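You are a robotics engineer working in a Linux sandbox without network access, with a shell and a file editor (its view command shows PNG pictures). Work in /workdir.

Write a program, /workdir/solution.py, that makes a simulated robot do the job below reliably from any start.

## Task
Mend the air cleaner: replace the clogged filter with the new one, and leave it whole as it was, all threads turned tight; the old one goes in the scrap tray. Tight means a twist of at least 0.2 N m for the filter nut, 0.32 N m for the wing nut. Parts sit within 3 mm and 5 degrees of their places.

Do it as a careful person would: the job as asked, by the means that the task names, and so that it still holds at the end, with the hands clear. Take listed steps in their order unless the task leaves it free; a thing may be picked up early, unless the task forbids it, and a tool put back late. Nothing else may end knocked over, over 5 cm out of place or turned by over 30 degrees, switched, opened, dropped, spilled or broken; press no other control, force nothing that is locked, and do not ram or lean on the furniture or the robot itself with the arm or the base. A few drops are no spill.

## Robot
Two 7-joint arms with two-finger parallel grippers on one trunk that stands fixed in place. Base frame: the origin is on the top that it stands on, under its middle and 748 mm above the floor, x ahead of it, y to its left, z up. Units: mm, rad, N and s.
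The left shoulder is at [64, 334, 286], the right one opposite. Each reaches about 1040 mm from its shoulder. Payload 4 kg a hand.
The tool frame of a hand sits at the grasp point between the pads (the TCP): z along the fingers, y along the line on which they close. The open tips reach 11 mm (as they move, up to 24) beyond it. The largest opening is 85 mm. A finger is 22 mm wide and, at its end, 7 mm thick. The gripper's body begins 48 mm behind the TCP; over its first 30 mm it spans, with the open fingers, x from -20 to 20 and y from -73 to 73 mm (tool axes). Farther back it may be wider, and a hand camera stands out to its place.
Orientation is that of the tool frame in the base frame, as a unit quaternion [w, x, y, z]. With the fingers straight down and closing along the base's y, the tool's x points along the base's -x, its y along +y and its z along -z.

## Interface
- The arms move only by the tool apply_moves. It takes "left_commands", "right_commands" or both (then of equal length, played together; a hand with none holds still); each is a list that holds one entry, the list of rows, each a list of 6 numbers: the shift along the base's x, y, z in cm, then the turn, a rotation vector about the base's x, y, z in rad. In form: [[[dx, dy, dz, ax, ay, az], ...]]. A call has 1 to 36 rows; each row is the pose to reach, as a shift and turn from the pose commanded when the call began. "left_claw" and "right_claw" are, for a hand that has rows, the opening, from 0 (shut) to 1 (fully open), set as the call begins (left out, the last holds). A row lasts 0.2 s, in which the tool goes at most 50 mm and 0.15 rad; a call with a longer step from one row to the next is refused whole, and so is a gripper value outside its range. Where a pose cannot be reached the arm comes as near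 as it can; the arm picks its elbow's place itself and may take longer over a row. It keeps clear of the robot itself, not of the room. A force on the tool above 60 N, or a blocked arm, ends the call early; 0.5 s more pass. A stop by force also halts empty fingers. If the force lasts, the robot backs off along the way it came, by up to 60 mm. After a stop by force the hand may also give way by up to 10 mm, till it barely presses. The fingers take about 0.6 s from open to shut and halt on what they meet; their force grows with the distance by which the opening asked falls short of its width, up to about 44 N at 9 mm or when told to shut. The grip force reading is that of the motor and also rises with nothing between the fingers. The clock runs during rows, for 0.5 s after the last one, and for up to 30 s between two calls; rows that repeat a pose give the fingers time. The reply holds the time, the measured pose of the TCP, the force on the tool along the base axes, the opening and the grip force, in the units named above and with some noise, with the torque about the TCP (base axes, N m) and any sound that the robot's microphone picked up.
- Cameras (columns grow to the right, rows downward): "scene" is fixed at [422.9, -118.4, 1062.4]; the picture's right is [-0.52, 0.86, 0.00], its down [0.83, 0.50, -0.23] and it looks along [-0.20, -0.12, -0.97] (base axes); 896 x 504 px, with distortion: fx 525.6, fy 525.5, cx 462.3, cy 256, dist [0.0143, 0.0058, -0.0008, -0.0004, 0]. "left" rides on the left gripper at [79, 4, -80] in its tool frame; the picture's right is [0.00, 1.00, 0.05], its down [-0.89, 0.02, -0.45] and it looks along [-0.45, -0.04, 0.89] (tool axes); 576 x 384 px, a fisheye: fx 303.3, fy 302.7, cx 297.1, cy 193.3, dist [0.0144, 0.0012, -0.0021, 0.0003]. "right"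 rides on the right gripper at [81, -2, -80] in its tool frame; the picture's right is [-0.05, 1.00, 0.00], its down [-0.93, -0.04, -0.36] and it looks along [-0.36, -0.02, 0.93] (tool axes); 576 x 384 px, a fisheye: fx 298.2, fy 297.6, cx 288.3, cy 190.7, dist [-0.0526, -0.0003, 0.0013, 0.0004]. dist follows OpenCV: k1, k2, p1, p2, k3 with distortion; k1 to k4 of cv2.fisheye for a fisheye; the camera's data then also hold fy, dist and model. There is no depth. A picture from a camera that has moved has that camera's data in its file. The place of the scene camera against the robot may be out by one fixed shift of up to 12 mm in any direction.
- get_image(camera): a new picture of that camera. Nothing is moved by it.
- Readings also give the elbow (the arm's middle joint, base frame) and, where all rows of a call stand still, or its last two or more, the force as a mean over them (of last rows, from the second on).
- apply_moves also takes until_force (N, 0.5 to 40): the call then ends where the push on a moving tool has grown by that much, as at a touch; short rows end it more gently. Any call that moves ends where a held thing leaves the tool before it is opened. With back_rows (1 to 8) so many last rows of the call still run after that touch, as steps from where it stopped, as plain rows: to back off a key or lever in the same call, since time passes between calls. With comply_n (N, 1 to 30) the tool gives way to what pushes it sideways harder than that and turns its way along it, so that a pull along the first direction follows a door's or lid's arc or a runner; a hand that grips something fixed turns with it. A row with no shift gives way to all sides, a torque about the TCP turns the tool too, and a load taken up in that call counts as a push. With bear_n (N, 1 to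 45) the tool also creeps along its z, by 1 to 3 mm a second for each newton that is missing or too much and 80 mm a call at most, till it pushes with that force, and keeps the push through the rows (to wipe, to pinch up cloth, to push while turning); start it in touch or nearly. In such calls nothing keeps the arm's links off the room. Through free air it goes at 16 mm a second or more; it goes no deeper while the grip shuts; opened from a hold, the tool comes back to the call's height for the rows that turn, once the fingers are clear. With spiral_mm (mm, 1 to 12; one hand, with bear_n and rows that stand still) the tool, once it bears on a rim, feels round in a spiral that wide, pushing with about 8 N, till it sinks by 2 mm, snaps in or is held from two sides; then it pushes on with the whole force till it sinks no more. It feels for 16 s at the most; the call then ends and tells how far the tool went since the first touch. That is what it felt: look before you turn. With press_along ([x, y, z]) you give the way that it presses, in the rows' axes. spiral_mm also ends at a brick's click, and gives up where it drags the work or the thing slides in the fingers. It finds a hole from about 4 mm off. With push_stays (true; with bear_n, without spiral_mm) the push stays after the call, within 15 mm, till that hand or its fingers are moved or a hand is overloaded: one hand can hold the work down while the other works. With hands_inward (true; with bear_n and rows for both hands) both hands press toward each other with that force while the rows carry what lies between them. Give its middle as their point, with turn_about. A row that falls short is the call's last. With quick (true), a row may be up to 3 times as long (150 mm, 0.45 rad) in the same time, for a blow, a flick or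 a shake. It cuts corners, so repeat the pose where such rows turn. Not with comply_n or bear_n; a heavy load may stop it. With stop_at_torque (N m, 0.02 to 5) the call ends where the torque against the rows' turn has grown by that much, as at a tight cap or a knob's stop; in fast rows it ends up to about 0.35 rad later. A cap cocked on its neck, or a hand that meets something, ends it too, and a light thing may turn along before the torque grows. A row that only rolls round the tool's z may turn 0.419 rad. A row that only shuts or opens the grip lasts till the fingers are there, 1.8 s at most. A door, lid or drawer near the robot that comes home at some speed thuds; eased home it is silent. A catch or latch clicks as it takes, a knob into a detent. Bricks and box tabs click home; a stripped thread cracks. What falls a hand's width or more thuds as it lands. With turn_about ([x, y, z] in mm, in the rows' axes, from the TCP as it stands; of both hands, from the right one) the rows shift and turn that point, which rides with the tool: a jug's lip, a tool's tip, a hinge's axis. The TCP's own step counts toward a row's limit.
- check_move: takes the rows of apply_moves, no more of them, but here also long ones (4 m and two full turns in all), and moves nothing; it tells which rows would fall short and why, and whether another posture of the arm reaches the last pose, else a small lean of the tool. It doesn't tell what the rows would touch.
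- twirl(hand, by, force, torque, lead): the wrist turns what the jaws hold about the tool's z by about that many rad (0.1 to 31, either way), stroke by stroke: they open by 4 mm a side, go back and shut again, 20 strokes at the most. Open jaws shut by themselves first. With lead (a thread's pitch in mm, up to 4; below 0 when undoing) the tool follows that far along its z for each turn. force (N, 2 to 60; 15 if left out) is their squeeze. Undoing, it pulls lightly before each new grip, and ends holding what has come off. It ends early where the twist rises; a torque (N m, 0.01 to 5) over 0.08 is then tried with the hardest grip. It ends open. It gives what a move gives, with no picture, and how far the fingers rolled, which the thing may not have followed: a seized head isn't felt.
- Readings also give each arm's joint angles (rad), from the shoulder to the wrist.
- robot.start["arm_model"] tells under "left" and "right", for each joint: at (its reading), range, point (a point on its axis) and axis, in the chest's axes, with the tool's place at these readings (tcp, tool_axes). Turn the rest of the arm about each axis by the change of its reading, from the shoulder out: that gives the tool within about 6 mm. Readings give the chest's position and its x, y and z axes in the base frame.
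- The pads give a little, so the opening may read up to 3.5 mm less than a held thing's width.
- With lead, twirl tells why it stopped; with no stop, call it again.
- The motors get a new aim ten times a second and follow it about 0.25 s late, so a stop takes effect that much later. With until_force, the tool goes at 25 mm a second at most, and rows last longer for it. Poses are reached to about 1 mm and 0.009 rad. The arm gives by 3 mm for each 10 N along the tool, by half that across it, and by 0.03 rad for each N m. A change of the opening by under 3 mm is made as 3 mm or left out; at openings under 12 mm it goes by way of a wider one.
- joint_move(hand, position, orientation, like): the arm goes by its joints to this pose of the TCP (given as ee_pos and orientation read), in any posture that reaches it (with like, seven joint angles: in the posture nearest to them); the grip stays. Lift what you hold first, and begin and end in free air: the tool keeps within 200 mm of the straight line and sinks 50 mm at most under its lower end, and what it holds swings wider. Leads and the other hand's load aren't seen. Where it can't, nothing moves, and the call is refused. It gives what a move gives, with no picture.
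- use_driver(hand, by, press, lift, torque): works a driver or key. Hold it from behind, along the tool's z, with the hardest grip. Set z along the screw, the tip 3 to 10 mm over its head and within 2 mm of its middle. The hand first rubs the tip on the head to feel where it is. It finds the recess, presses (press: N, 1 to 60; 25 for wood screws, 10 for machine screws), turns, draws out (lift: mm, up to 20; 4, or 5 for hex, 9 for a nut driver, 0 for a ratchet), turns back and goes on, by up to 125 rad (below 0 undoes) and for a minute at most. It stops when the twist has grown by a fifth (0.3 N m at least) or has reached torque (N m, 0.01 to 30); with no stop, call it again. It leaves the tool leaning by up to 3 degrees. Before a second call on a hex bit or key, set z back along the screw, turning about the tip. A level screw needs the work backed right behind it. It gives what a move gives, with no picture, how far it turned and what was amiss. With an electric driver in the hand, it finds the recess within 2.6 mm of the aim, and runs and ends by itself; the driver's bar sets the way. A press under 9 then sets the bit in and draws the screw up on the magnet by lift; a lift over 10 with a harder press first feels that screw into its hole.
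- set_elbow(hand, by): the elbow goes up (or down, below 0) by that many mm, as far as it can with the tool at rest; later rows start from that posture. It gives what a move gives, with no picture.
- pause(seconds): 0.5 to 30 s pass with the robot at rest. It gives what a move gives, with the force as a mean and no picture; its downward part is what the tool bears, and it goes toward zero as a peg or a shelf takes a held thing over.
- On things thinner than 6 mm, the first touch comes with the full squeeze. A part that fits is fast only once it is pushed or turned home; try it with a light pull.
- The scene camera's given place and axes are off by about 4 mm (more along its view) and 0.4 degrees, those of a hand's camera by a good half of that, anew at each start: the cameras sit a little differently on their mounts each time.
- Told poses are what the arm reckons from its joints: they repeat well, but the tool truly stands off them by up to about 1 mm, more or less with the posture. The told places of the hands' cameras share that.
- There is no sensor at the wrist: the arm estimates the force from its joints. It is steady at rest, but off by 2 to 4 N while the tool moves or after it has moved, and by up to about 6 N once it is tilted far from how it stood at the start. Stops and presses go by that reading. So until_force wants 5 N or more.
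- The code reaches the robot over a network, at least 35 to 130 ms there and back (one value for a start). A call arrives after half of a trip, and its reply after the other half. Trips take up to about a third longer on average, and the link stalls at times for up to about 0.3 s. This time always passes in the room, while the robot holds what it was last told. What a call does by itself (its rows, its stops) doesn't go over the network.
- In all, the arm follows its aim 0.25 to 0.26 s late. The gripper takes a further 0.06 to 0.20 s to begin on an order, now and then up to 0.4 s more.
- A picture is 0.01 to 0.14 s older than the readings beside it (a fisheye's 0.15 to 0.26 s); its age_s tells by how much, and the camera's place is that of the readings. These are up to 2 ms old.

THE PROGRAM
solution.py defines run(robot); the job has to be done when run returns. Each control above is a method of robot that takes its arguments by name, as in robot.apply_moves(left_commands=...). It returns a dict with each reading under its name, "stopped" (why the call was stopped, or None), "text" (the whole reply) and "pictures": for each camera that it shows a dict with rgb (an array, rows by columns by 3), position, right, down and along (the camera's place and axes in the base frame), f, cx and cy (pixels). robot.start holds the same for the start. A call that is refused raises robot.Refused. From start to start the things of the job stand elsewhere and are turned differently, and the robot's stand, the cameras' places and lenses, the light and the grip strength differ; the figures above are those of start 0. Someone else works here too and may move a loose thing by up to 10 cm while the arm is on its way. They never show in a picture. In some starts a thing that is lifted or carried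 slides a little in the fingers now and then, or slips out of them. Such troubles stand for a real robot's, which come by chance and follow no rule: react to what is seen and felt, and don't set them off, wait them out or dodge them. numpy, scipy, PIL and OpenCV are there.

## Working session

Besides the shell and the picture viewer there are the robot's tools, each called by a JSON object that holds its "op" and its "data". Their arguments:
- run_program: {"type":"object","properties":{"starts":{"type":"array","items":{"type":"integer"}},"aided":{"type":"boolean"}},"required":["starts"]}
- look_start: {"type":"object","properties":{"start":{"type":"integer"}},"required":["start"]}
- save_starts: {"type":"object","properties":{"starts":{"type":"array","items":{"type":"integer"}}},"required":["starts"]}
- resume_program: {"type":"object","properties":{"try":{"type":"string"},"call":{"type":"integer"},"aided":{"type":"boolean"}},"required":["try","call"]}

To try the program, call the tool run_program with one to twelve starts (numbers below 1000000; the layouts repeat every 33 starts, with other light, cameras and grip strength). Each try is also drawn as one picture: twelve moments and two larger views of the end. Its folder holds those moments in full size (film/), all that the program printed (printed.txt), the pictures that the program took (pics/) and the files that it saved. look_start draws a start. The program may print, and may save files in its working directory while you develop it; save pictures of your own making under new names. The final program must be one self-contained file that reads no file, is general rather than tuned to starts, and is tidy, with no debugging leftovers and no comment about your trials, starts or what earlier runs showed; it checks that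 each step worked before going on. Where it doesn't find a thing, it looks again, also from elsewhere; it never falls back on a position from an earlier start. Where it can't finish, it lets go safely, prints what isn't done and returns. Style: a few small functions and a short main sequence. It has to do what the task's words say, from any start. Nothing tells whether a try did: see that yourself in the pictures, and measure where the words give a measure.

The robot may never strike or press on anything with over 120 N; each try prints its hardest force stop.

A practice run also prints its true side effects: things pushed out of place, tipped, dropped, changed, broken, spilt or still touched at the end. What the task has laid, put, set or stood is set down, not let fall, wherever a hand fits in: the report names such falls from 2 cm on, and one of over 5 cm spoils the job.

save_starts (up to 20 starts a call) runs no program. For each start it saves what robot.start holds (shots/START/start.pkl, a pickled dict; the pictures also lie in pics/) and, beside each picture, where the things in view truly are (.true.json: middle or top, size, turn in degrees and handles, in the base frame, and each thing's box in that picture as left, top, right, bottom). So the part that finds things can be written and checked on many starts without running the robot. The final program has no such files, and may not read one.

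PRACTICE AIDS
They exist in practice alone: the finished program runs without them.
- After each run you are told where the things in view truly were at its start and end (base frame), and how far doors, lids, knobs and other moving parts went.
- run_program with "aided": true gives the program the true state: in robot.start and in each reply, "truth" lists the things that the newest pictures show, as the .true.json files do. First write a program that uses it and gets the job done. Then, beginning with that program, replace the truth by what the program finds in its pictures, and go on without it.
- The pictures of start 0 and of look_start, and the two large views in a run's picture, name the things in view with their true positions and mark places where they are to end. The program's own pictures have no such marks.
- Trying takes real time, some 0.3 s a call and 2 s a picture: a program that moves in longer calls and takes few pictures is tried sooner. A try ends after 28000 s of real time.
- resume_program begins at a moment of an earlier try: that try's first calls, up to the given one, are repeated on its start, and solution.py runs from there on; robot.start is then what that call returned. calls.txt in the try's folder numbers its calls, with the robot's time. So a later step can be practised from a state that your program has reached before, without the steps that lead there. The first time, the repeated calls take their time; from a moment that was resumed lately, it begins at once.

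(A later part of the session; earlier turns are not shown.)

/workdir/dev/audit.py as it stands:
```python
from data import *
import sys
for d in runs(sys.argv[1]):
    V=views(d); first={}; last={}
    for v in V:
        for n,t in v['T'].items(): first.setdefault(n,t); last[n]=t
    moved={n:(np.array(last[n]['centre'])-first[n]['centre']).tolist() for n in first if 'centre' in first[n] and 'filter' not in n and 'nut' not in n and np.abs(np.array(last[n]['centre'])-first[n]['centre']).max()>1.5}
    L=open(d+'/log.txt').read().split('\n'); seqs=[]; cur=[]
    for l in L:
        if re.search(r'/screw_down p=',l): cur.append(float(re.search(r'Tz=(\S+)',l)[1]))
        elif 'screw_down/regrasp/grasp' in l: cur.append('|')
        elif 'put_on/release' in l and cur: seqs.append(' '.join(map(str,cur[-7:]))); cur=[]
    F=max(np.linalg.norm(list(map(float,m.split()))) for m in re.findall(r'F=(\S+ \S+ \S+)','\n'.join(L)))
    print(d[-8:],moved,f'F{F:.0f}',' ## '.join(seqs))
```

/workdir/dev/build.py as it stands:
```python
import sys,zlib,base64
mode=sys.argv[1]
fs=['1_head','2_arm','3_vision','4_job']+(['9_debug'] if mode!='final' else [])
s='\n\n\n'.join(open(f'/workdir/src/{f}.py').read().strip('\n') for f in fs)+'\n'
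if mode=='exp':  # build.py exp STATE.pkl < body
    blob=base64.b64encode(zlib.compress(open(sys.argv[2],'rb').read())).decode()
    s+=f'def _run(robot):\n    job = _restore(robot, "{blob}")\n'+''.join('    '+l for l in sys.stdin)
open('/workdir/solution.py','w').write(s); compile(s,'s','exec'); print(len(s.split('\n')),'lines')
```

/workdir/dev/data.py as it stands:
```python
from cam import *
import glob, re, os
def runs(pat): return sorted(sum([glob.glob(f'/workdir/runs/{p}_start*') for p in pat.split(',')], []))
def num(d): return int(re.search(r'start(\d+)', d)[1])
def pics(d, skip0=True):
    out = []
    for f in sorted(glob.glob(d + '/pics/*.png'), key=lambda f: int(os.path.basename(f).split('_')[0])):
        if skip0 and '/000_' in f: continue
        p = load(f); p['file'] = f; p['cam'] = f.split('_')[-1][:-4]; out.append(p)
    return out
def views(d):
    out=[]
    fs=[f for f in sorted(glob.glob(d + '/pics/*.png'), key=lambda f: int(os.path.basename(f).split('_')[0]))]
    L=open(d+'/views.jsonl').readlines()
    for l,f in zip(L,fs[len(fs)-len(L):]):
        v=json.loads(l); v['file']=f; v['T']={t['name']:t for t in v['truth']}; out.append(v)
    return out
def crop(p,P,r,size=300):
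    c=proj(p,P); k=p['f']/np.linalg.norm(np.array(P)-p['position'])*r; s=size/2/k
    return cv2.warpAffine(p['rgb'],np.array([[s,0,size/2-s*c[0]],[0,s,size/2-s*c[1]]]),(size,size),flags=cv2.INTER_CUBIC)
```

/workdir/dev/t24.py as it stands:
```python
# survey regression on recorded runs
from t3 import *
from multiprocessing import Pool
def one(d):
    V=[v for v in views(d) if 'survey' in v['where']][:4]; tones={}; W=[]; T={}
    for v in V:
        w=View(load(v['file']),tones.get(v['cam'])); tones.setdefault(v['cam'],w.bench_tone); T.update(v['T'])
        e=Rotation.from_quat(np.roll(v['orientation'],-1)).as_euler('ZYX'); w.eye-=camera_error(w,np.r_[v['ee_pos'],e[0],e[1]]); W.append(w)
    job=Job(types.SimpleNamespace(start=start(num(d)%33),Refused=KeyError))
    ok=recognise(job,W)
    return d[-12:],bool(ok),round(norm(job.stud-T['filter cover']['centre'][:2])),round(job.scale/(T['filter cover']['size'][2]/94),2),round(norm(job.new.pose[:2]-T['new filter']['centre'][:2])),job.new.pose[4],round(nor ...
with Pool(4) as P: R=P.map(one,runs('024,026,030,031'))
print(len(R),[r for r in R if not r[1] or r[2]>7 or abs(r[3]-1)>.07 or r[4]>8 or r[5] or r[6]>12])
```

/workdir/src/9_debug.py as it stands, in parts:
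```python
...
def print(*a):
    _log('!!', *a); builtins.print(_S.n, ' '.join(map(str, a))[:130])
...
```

```bash
cd /workdir/dev; python - <<'E'
from data import *
print(list(views('/workdir/runs/031_start243')[2]['T']))
E
sed -i "s/T\['scrap tray'\]/next(t for n,t in T.items() if 'tray' in n)/" t24.py; (nohup python t24.py > t24.out 2>&1 &) ; cd ..; cp -r src src_032; python dev/build.py debug
```

```text
['new filter', 'filter cover', 'wing nut', 'cleaner scrap', 'scrap tray']
1188 lines
```

{"op": "run_program", "data": {"starts": [284,288,289,290,292,293,295,296,275,285,272,269]}}

```text
start 284: the program ran to its end; ended at 860 s after 470 calls; force stops 0; side effects: none; picture: runs/032_start284/film.png
truly, at the start (base frame, mm): new filter middle [133.0, 107.0, 28.0], turned -4.0 degrees; filter cover middle [147.0, -42.0, 92.0], turned -91.0 degrees; wing nut middle [147.0, -42.0, 150.0], turned -173.0 degrees; cleaner scrap top [227.0, -324.0, 2.0], turned -107.0 degrees; leaflet middle [481.0, -186.0, 138.0], turned -92.0 degrees
truly, at the end (base frame, mm): filter cover middle [147.0, -42.0, 92.0], turned -92.0 degrees; wing nut middle [147.0, -42.0, 149.0], turned -70.0 degrees; clogged filter middle [225.0, -327.0, 32.0], turned -91.0 degrees; cleaner scrap top [228.0, -324.0, 2.0], turned -107.0 degrees
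END cpu 35

start 288: the program ran to its end; ended at 812 s after 423 calls; force stops 0; side effects: none; picture: runs/032_start288/film.png
truly, at the start (base frame, mm): new filter middle [227.0, 77.0, 18.0], turned 97.0 degrees; filter cover middle [196.0, 212.0, 78.0], turned 88.0 degrees; wing nut middle [196.0, 212.0, 132.0], turned -178.0 degrees; cleaner scrap top [231.0, 525.0, -5.0], turned 73.0 degrees; scrap tray middle [231.0, 525.0, 9.0], turned 73.0 degrees
truly, at the end (base frame, mm): new filter middle [195.0, 212.0, 63.0], turned 41.0 degrees; filter cover middle [196.0, 212.0, 78.0], turned 88.0 degrees; filter nut middle [196.0, 212.0, 98.0], turned 131.0 degrees; wing nut middle [196.0, 212.0, 131.0], turned 60.0 degrees; clogged filter middle [228.0, 526.0, 23.0], turned -74.0 degrees; cleaner scrap top [231.0, 525.0, -5.0], turned 73.0 degrees; scrap tray middle [231.0, 525.0, 9.0], turned 73.0 degrees
END cpu 34

start 289: the program ran to its end; ended at 1038 s after 526 calls; force stops 0; side effects: none; picture: runs/032_start289/film.png
truly, at the start (base frame, mm): new filter middle [203.0, 186.0, 24.0], turned 108.0 degrees; filter cover middle [119.0, 81.0, 86.0], turned -90.0 degrees; wing nut middle [119.0, 81.0, 140.0], turned -90.0 degrees; cleaner scrap top [154.0, -176.0, -1.0], turned -106.0 degrees; leaflet middle [404.0, 15.0, 130.0], turned -104.0 degrees
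truly, at the end (base frame, mm): new filter middle [119.0, 82.0, 69.0], turned 33.0 degrees; filter cover middle [119.0, 81.0, 86.0], turned -83.0 degrees; filter nut middle [119.0, 81.0, 106.0], turned 22.0 degrees; wing nut middle [119.0, 81.0, 140.0], turned -6.0 degrees; clogged filter middle [152.0, -178.0, 28.0], turned -65.0 degrees; cleaner scrap top [154.0, -177.0, -1.0], turned -106.0 degrees
134 put_aside: the filter cover slipped out of the hand
END cpu 41

start 290: the program ran to its end; ended at 838 s after 430 calls; force stops 0; side effects: none; picture: runs/032_start290/film.png
truly, at the start (base frame, mm): new filter middle [124.0, 191.0, 25.0], turned -39.0 degrees; filter cover middle [147.0, 65.0, 92.0], turned -89.0 degrees; wing nut middle [147.0, 65.0, 151.0], turned -89.0 degrees; cleaner scrap top [70.0, -169.0, -2.0], turned -102.0 degrees; leaflet middle [475.0, 134.0, 137.0], turned -77.0 degrees
truly, at the end (base frame, mm): new filter middle [147.0, 66.0, 75.0], turned -99.0 degrees; filter cover middle [148.0, 65.0, 92.0], turned -90.0 degrees; filter nut middle [147.0, 65.0, 114.0], turned 18.0 degrees; wing nut middle [147.0, 65.0, 151.0], turned 24.0 degrees; clogged filter middle [68.0, -170.0, 29.0], turned -40.0 degrees; cleaner scrap top [70.0, -169.0, -2.0], turned -102.0 degrees
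END cpu 32

start 292: the program ran to its end; ended at 832 s after 443 calls; force stops 0; side effects: none; picture: runs/032_start292/film.png
truly, at the start (base frame, mm): new filter middle [261.0, -413.0, 22.0], turned 136.0 degrees; filter cover middle [186.0, -226.0, 84.0], turned 83.0 degrees; wing nut middle [186.0, -226.0, 140.0], turned -166.0 degrees; cleaner scrap top [221.0, 76.0, -3.0], turned 127.0 degrees
truly, at the end (base frame, mm): filter cover middle [187.0, -227.0, 84.0], turned 84.0 degrees; wing nut middle [186.0, -226.0, 139.0], turned 99.0 degrees; clogged filter middle [218.0, 78.0, 25.0], turned 25.0 degrees; cleaner scrap top [221.0, 76.0, -3.0], turned 127.0 degrees
END cpu 38

start 293: the program ran to its end; ended at 911 s after 460 calls; force stops 0; side effects: none; picture: runs/032_start293/film.png
truly, at the start (base frame, mm): new filter middle [244.0, 318.0, 24.0], turned -145.0 degrees; filter cover middle [138.0, 44.0, 92.0], turned -91.0 degrees; wing nut middle [138.0, 44.0, 154.0], turned 179.0 degrees; cleaner scrap top [200.0, -271.0, -4.0], turned -82.0 degrees; leaflet middle [467.0, 67.0, 124.0], turned -93.0 degrees
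truly, at the end (base frame, mm): new filter middle [137.0, 44.0, 74.0], turned 140.0 degrees; filter cover middle [138.0, 44.0, 92.0], turned -92.0 degrees; filter nut middle [138.0, 44.0, 114.0], turned -18.0 degrees; wing nut middle [138.0, 44.0, 152.0], turned 53.0 degrees; clogged filter middle [195.0, -272.0, 28.0], turned -60.0 degrees; cleaner scrap top [200.0, -271.0, -4.0], turned -82.0 degrees
END cpu 38

start 295: the program ran to its end; ended at 891 s after 459 calls; force stops 0; side effects: none; picture: runs/032_start295/film.png
truly, at the start (base frame, mm): new filter middle [257.0, 183.0, 25.0], turned 119.0 degrees; filter cover middle [126.0, 166.0, 96.0], turned -95.0 degrees; wing nut middle [126.0, 166.0, 159.0], turned 79.0 degrees; cleaner scrap top [165.0, -73.0, -3.0], turned -81.0 degrees; leaflet middle [467.0, 256.0, 124.0], turned -84.0 degrees; scrap tray middle [165.0, -73.0, 10.0], turned -81.0 degrees
truly, at the end (base frame, mm): new filter middle [127.0, 166.0, 77.0], turned 34.0 degrees; filter cover middle [127.0, 166.0, 96.0], turned -99.0 degrees; filter nut middle [126.0, 166.0, 118.0], turned -4.0 degrees; wing nut middle [126.0, 166.0, 157.0], turned 6.0 degrees; clogged filter middle [163.0, -71.0, 29.0], turned -61.0 degrees
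264 put_on: the new filter slipped out of the hand
END cpu 39

start 296: the program ran to its end; ended at 942 s after 475 calls; force stops 0; side effects: none; picture: runs/032_start296/film.png
truly, at the start (base frame, mm): new filter middle [223.0, 270.0, 31.0], turned 148.0 degrees; filter cover middle [120.0, 77.0, 100.0], turned -83.0 degrees; wing nut middle [120.0, 77.0, 161.0], turned -83.0 degrees; cleaner scrap top [167.0, -173.0, 3.0], turned -95.0 degrees; leaflet middle [448.0, 10.0, 131.0], turned -96.0 degrees; scrap tray middle [167.0, -173.0, 18.0], turned -95.0 degrees
truly, at the end (base frame, mm): new filter middle [119.0, 76.0, 82.0], turned 74.0 degrees; filter cover middle [119.0, 77.0, 100.0], turned -82.0 degrees; filter nut middle [120.0, 77.0, 123.0], turned 68.0 degrees; wing nut middle [120.0, 77.0, 161.0], turned -52.0 degrees; clogged filter middle [165.0, -176.0, 35.0], turned -51.0 degrees
END cpu 35

start 275: the program ran to its end; ended at 893 s after 480 calls; force stops 0; side effects: none; picture: runs/032_start275/film.png
truly, at the start (base frame, mm): new filter middle [65.0, -205.0, 28.0], turned -152.0 degrees; filter cover middle [179.0, -138.0, 93.0], turned 93.0 degrees; wing nut middle [179.0, -138.0, 151.0], turned 93.0 degrees; cleaner scrap top [134.0, 109.0, 2.0], turned 104.0 degrees
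truly, at the end (base frame, mm): filter cover middle [179.0, -138.0, 93.0], turned 93.0 degrees; wing nut middle [179.0, -138.0, 151.0], turned -154.0 degrees; clogged filter middle [133.0, 110.0, 32.0], turned 66.0 degrees
289 put_on: the left arm has no way to where it has to go
END cpu 35

start 285: the program ran to its end; ended at 949 s after 493 calls; force stops 0; side effects: none; picture: runs/032_start285/film.png
truly, at the start (base frame, mm): new filter middle [144.0, -246.0, 24.0], turned -70.0 degrees; filter cover middle [216.0, 90.0, 85.0], turned 89.0 degrees; wing nut middle [216.0, 90.0, 139.0], turned 89.0 degrees; cleaner scrap top [250.0, 388.0, -1.0], turned 93.0 degrees; scrap tray middle [250.0, 388.0, 12.0], turned 93.0 degrees
truly, at the end (base frame, mm): new filter middle [215.0, 90.0, 69.0], turned -138.0 degrees; filter cover middle [215.0, 90.0, 85.0], turned 89.0 degrees; filter nut middle [216.0, 90.0, 105.0], turned -143.0 degrees; wing nut middle [216.0, 90.0, 139.0], turned -150.0 degrees; clogged filter middle [250.0, 388.0, 27.0], turned -94.0 degrees; cleaner scrap top [250.0, 388.0, -1.0], turned 93.0 degrees
END cpu 35

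start 272: the program ran to its end; ended at 922 s after 461 calls; force stops 0; side effects: none; picture: runs/032_start272/film.png
truly, at the start (base frame, mm): new filter middle [119.0, 229.0, 32.0], turned 70.0 degrees; filter cover middle [149.0, 120.0, 102.0], turned -94.0 degrees; wing nut middle [149.0, 120.0, 165.0], turned -127.0 degrees; cleaner scrap top [90.0, -156.0, 4.0], turned -90.0 degrees; leaflet middle [442.0, -17.0, 132.0], turned -91.0 degrees
truly, at the end (base frame, mm): new filter middle [149.0, 120.0, 84.0], turned 89.0 degrees; filter cover middle [149.0, 121.0, 102.0], turned -95.0 degrees; filter nut middle [149.0, 120.0, 125.0], turned -15.0 degrees; wing nut middle [149.0, 120.0, 163.0], turned -53.0 degrees; clogged filter middle [88.0, -158.0, 36.0], turned -42.0 degrees; cleaner scrap top [90.0, -156.0, 4.0], turned -90.0 degrees
END cpu 38

start 269: the program ran to its end; ended at 936 s after 469 calls; force stops 0; side effects: none; picture: runs/032_start269/film.png
truly, at the start (base frame, mm): new filter middle [252.0, 529.0, 29.0], turned -31.0 degrees; filter cover middle [141.0, 217.0, 94.0], turned -90.0 degrees; wing nut middle [141.0, 217.0, 151.0], turned -90.0 degrees; cleaner scrap top [179.0, -128.0, 3.0], turned -104.0 degrees; leaflet middle [397.0, 247.0, 141.0], turned -88.0 degrees; scrap tray middle [179.0, -128.0, 16.0], turned -104.0 degrees
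truly, at the end (base frame, mm): new filter middle [141.0, 216.0, 77.0], turned 89.0 degrees; filter cover middle [142.0, 217.0, 94.0], turned -96.0 degrees; filter nut middle [141.0, 217.0, 115.0], turned -53.0 degrees; wing nut middle [141.0, 217.0, 151.0], turned 19.0 degrees; clogged filter middle [178.0, -128.0, 33.0], turned -42.0 degrees; cleaner scrap top [179.0, -128.0, 3.0], turned -104.0 degrees
114 put_aside: the wing nut slipped out of the hand
END cpu 56
```

```bash
cd /workdir/dev; cat t24.out; python audit.py 032; for s in 289 295 269 275; do echo == $s; grep -n -B4 -A12 '^!!' ../runs/032_start$s/log.txt | cut -c1-190; done
```

```text
Traceback (most recent call last):
  File "/workdir/dev/t24.py", line 13, in <module>
    print(len(R),[r for r in R if not r[1] or r[2]>7 or abs(r[3]-1)>.07 or r[4]>8 or r[5] or r[6]>12])
                                      ~^^^
TypeError: 'NoneType' object is not subscriptable
start269 {} F12 0.12 | 0.0 0.7 0.41 1.1 1.35 ## 0.16 | -0.12 0.56 0.72 1.0 0.71
start272 {} F10 | 0.04 | -0.51 0.63 0.98 1.14 ## -0.47 0.55 0.36 0.13 0.39 0.68 0.83
start275 {} F13 | -0.16 | -0.19 0.58 0.79 1.1 ## 0.02 | -0.3 0.53 0.6 0.72 0.7
start284 {} F16 0.02 0.33 0.47 0.32 0.11 0.2 0.54 ## 0.11 | -0.3 0.5 0.63 0.72 0.89
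start285 {} F13 | 0.05 | -0.49 0.58 0.6 0.92 ## 0.48 0.24 0.17 0.26 0.34 0.69 0.52
start288 {} F12 | 0.04 | -0.12 0.65 0.85 0.96 ## | -0.39 0.42 0.47 0.43 0.85 1.01
start289 {} F13 -0.04 0.55 0.12 -0.1 -0.08 0.16 0.29 ## 0.03 -0.24 0.35 | 0.5 0.63 0.36
start290 {} F14 -0.02 -0.15 0.23 0.22 0.72 0.61 0.88 ## 0.09 0.22 0.35 0.52 0.48 0.78 0.83
start292 {} F10 | 0.4 | -0.29 0.88 1.25 1.24 ## 0.54 0.25 0.33 0.95 0.96 0.82 1.15
start293 {} F15 | -0.1 0.12 0.46 0.56 0.73 0.67 ## -0.06 | -0.41 0.59 0.49 0.8 0.92
start295 {} F13 | -0.06 | -0.51 0.86 0.97 1.22 ## 0.04 | -0.24 0.3 0.6 0.76 0.74
start296 {} F10 | -0.19 | -0.7 0.77 0.7 1.03 ## -0.4 0.42 0.15 0.56 0.7 0.48 0.8
== 289
137-131 244 r put_aside/take_off/touch p=119.0 81.8 135.0 y=0.00 F=-2 0 1 Tz=-0.10 w=69.4
138-132 246 r put_aside/take_off/grasp p=119.1 81.9 135.2 y=0.00 F=-2 0 1 Tz=-0.10 w=43.5
139-133 248 r put_aside/take_off p=119.6 81.0 197.5 y=-0.00 F=-1 -1 -1 Tz=-0.35 w=0.0 q=1.3 0.4 -0.1 1.8 0.0 1.0 -1.5 stopped in row 7 (right hand): the held thing left the tool; the command
140-134 249 r put_aside/take_off p=119.5 81.1 197.8 y=0.00 F=-1 -0 -2 Tz=-0.35 w=69.4
141:!! put_aside: the filter cover slipped out of the hand
142-136 251 r look_round/overlook/travel p=200.2 35.5 240.4 y=-0.00 F=-1 1 0 Tz=-0.30 w=69.4 q=1.2 0.3 -0.1 1.8 0.0 1.1 -1.2
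143-137 252 r look_round/overlook/look p=199.9 35.9 239.9 y=-0.00 F=-1 1 1 Tz=-0.14 w=85.3
144-140 254 r look_round/overlook/travel p=199.9 126.3 239.5 y=0.00 F=-2 -0 -1 Tz=-0.14 w=85.3 q=1.2 0.5 -0.1 1.5 0.0 1.2 -1.3
145-141 254 r look_round/overlook/look p=200.0 125.8 239.6 y=-0.00 F=-2 -0 -1 Tz=-0.14 w=85.3
146-142 FIT filter cover x2 0.68/0.90 at 119 82 86 yaw=0 tilt=0 2s 
147-144 258 r put_aside/take_off/travel p=119.2 80.4 199.8 y=-0.00 F=-1 1 0 Tz=-0.12 w=85.3 q=1.4 0.4 -0.1 1.8 0.1 1.0 -1.5
148-145 259 r put_aside/take_off/align p=119.5 81.3 199.8 y=0.00 F=-2 1 1 Tz=-0.11 w=69.4
149-146 260 r put_aside/take_off/align p=119.6 81.3 199.8 y=0.00 F=-2 0 1 Tz=-0.11 w=69.4
150-147 261 r put_aside/take_off p=119.1 81.4 164.8 y=0.00 F=-2 -1 0 Tz=-0.08 w=69.4
151-148 263 r put_aside/take_off/touch p=119.1 81.3 134.3 y=0.00 F=0 -2 2 Tz=-0.11 w=69.4
152-149 265 r put_aside/take_off/grasp p=119.1 81.4 134.7 y=0.00 F=0 -2 2 Tz=-0.12 w=43.5
153-150 268 r put_aside/take_off p=119.2 81.0 246.0 y=0.00 F=-2 2 -2 Tz=-0.33 w=43.5
== 295
246-260 489 r put_on/pick/touch p=258.8 183.9 62.3 y=1.21 F=-2 -2 1 Tz=0.08 w=85.1
247-261 491 r put_on/pick/grasp p=258.9 183.8 62.9 y=1.20 F=-1 -2 0 Tz=0.01 w=59.5
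248-263 493 r put_on/lower_onto_stud/travel p=258.9 184.2 154.6 y=0.93 F=1 -2 0 Tz=-0.09 w=7.7 q=0.8 0.8 -0.8 1.3 0.6 1.2 -0.7 stopped in row 7 (right hand): the held thing left the tool; th
249-264 495 r put_on/lower_onto_stud/travel p=258.4 184.3 154.3 y=0.93 F=0 -1 1 Tz=-0.07 w=85.1 q=0.8 0.8 -0.8 1.3 0.6 1.2 -0.7
250:!! put_on: the new filter slipped out of the hand
251-266 497 r look_round/overlook/travel p=298.6 139.0 257.3 y=0.00 F=-2 -1 -1 Tz=-0.16 w=85.1 q=0.8 0.6 -0.6 1.3 0.3 1.4 -1.3
252-267 498 r look_round/overlook/look p=298.6 138.9 258.4 y=-0.00 F=-2 -1 -1 Tz=-0.10 w=85.1
253-270 500 r look_round/overlook/travel p=295.5 221.7 258.0 y=0.00 F=-1 -2 -2 Tz=0.12 w=85.1 q=1.0 0.8 -0.5 0.9 0.4 1.5 -1.4
254-271 500 r look_round/overlook/look p=295.3 221.5 257.7 y=0.00 F=-1 -2 -1 Tz=0.04 w=85.1
255-272 FIT new filter x2 0.86/1.32 at 271 188 26 yaw=0 tilt=0 2s 
256-274 507 r pick/approach/travel p=270.8 188.4 107.3 y=1.38 F=1 -1 2 Tz=-0.10 w=85.1 q=0.8 0.9 -0.8 1.3 0.7 1.1 -0.3
257-275 507 r pick/approach/touch p=270.9 188.3 107.7 y=1.38 F=1 -1 1 Tz=-0.10 w=85.1
258-276 508 r approach/look_closely/look p=270.9 188.4 107.7 y=1.38 F=1 -1 1 Tz=-0.10 w=85.1
259-277 FIT new filter x1 0.86/1.21 at 272 188 26 yaw=0 tilt=0 1s 
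260-278 510 r put_on/pick/align p=270.9 188.3 107.6 y=1.38 F=1 -1 1 Tz=-0.10 w=85.1
261-279 510 r put_on/pick/align p=271.7 187.9 107.9 y=1.38 F=1 -2 1 Tz=-0.05 w=85.1
262-280 513 r put_on/pick/touch p=271.8 187.7 62.1 y=1.38 F=1 -1 -0 Tz=0.06 w=85.1
== 269
123-110 216 r put_aside/take_off p=141.7 217.0 189.6 y=1.17 F=-1 -1 0 Tz=0.03 w=18.0
124-111 check set_down/travel/count_reachable right hand would fall short: row 4.. (row 4: the arm would meet the other arm; short by 0.0 mm and 0.384 rad; another posture of the arm reaches
125-113 219 r stow/set_down/travel p=263.0 268.1 154.9 y=2.07 F=-0 -1 -2 Tz=0.04 w=0.0 q=1.0 1.0 -0.8 0.9 0.7 1.4 0.5 heard: thud stopped in row 9 (right hand): the held thing left the tool;
126-114 220 r stow/set_down/travel p=262.9 268.1 155.0 y=2.07 F=-1 -2 -2 Tz=0.05 w=56.4 q=1.0 1.0 -0.8 0.9 0.7 1.4 0.5
127:!! put_aside: the wing nut slipped out of the hand
128-116 225 r look_round/overlook/travel p=300.6 219.3 251.6 y=0.00 F=0 -1 -3 Tz=0.02 w=56.4 q=1.0 0.8 -0.4 0.9 0.3 1.5 -1.3
129-117 226 r look_round/overlook/look p=301.0 219.1 251.2 y=0.00 F=-0 -2 -1 Tz=0.04 w=85.2
130-120 227 r look_round/overlook/travel p=271.4 231.1 251.3 y=0.00 F=-1 0 0 Tz=0.03 w=85.2 q=1.0 0.8 -0.4 0.9 0.3 1.5 -1.4
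131-121 228 r look_round/overlook/look p=271.6 231.0 250.6 y=0.00 F=-1 -1 -1 Tz=-0.05 w=85.2
132-122 FIT wing nut x2 0.51/0.82 at 256 263 9 yaw=85 tilt=0 13s 
133-== 122 put_aside filter cover bench=-0.6 scale=1.000 stud=141.6 216.9 -1.97 1.17
134-124 243 r put_aside/take_off/travel p=140.8 216.9 211.1 y=0.00 F=-0 0 -1 Tz=-0.02 w=85.2 q=1.2 0.7 -0.4 1.2 0.3 1.3 -1.6
135-125 245 r put_aside/take_off/align p=140.6 217.0 211.1 y=0.00 F=-1 0 -1 Tz=0.07 w=71.2
136-126 246 r put_aside/take_off/align p=141.6 217.5 211.0 y=0.00 F=-0 -1 0 Tz=0.09 w=71.2
137-127 246 r put_aside/take_off p=141.8 217.2 175.6 y=0.00 F=0 -1 1 Tz=0.11 w=71.2
138-128 249 r put_aside/take_off/touch p=142.1 217.3 145.0 y=0.00 F=-2 1 1 Tz=0.16 w=71.2
139-129 250 r put_aside/take_off/grasp p=142.0 217.3 145.1 y=0.00 F=-1 0 -2 Tz=0.08 w=46.0
== 275
272-286 check approach/travel/count_reachable left hand would fall short: row 30.. (row 30: the arm would meet the other arm; short by 0.0 mm and 0.524 rad; another posture of the arm reache
273-287 check approach/travel/count_reachable left hand would fall short: row 31.. (row 31: the arm would meet the robot's body; short by 0.0 mm and 0.873 rad; another posture of the arm rea
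274-288 check approach/travel/count_reachable left hand would fall short: row 29.. (row 29: the arm would meet the other arm; short by 28.0 mm and 0.087 rad; another posture of the arm reach
275-289 check approach/travel/count_reachable left hand would fall short: row 30.. (row 30: the arm would meet the other arm; short by 0.0 mm and 0.524 rad; another posture of the arm reache
276:!! put_on: the left arm has no way to where it has to go
277-291 510 l pick/approach/travel p=269.4 107.5 209.7 y=0.05 F=-1 0 -1 Tz=-0.03 w=85.2 q=-0.1 0.3 -1.0 2.1 0.3 1.0 -1.2
278-292 516 l pick/approach/travel p=67.9 -202.9 147.3 y=-0.56 F=-1 0 1 Tz=0.07 w=85.2 q=1.1 0.9 -0.9 1.4 0.7 1.2 -1.5
279-293 518 l pick/approach/touch p=67.8 -203.2 108.4 y=-0.56 F=-0 -0 0 Tz=0.22 w=85.2
280-294 520 l approach/look_closely/look p=67.5 -202.3 109.0 y=-0.56 F=-1 -0 0 Tz=0.14 w=85.2
281-295 FIT new filter x1 0.71/1.04 at 66 -205 28 yaw=0 tilt=0 1s 
282-296 521 l put_on/pick/align p=67.5 -202.3 108.9 y=-0.56 F=-1 -0 0 Tz=0.15 w=85.2
283-297 522 l put_on/pick/align p=65.2 -204.7 108.6 y=-0.56 F=0 0 -0 Tz=-0.01 w=85.2
284-298 525 l put_on/pick/touch p=65.3 -205.3 61.8 y=-0.56 F=-0 -0 -1 Tz=0.26 w=85.2
285-299 527 l put_on/pick/grasp p=65.5 -205.1 62.1 y=-0.55 F=-1 0 -1 Tz=0.21 w=56.4
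286-301 531 l put_on/lower_onto_stud/travel p=179.4 -137.5 227.0 y=0.01 F=-3 -1 -0 Tz=-0.02 w=56.4 q=0.8 0.6 -0.9 1.5 0.5 1.3 -1.7
287-302 532 l put_on/lower_onto_stud/align p=179.0 -137.5 227.0 y=0.01 F=-4 -1 -1 Tz=-0.02 w=56.4
288-303 532 l put_on/lower_onto_stud/align p=179.9 -137.0 227.7 y=-0.00 F=-0 -0 -1 Tz=-0.10 w=56.4
```

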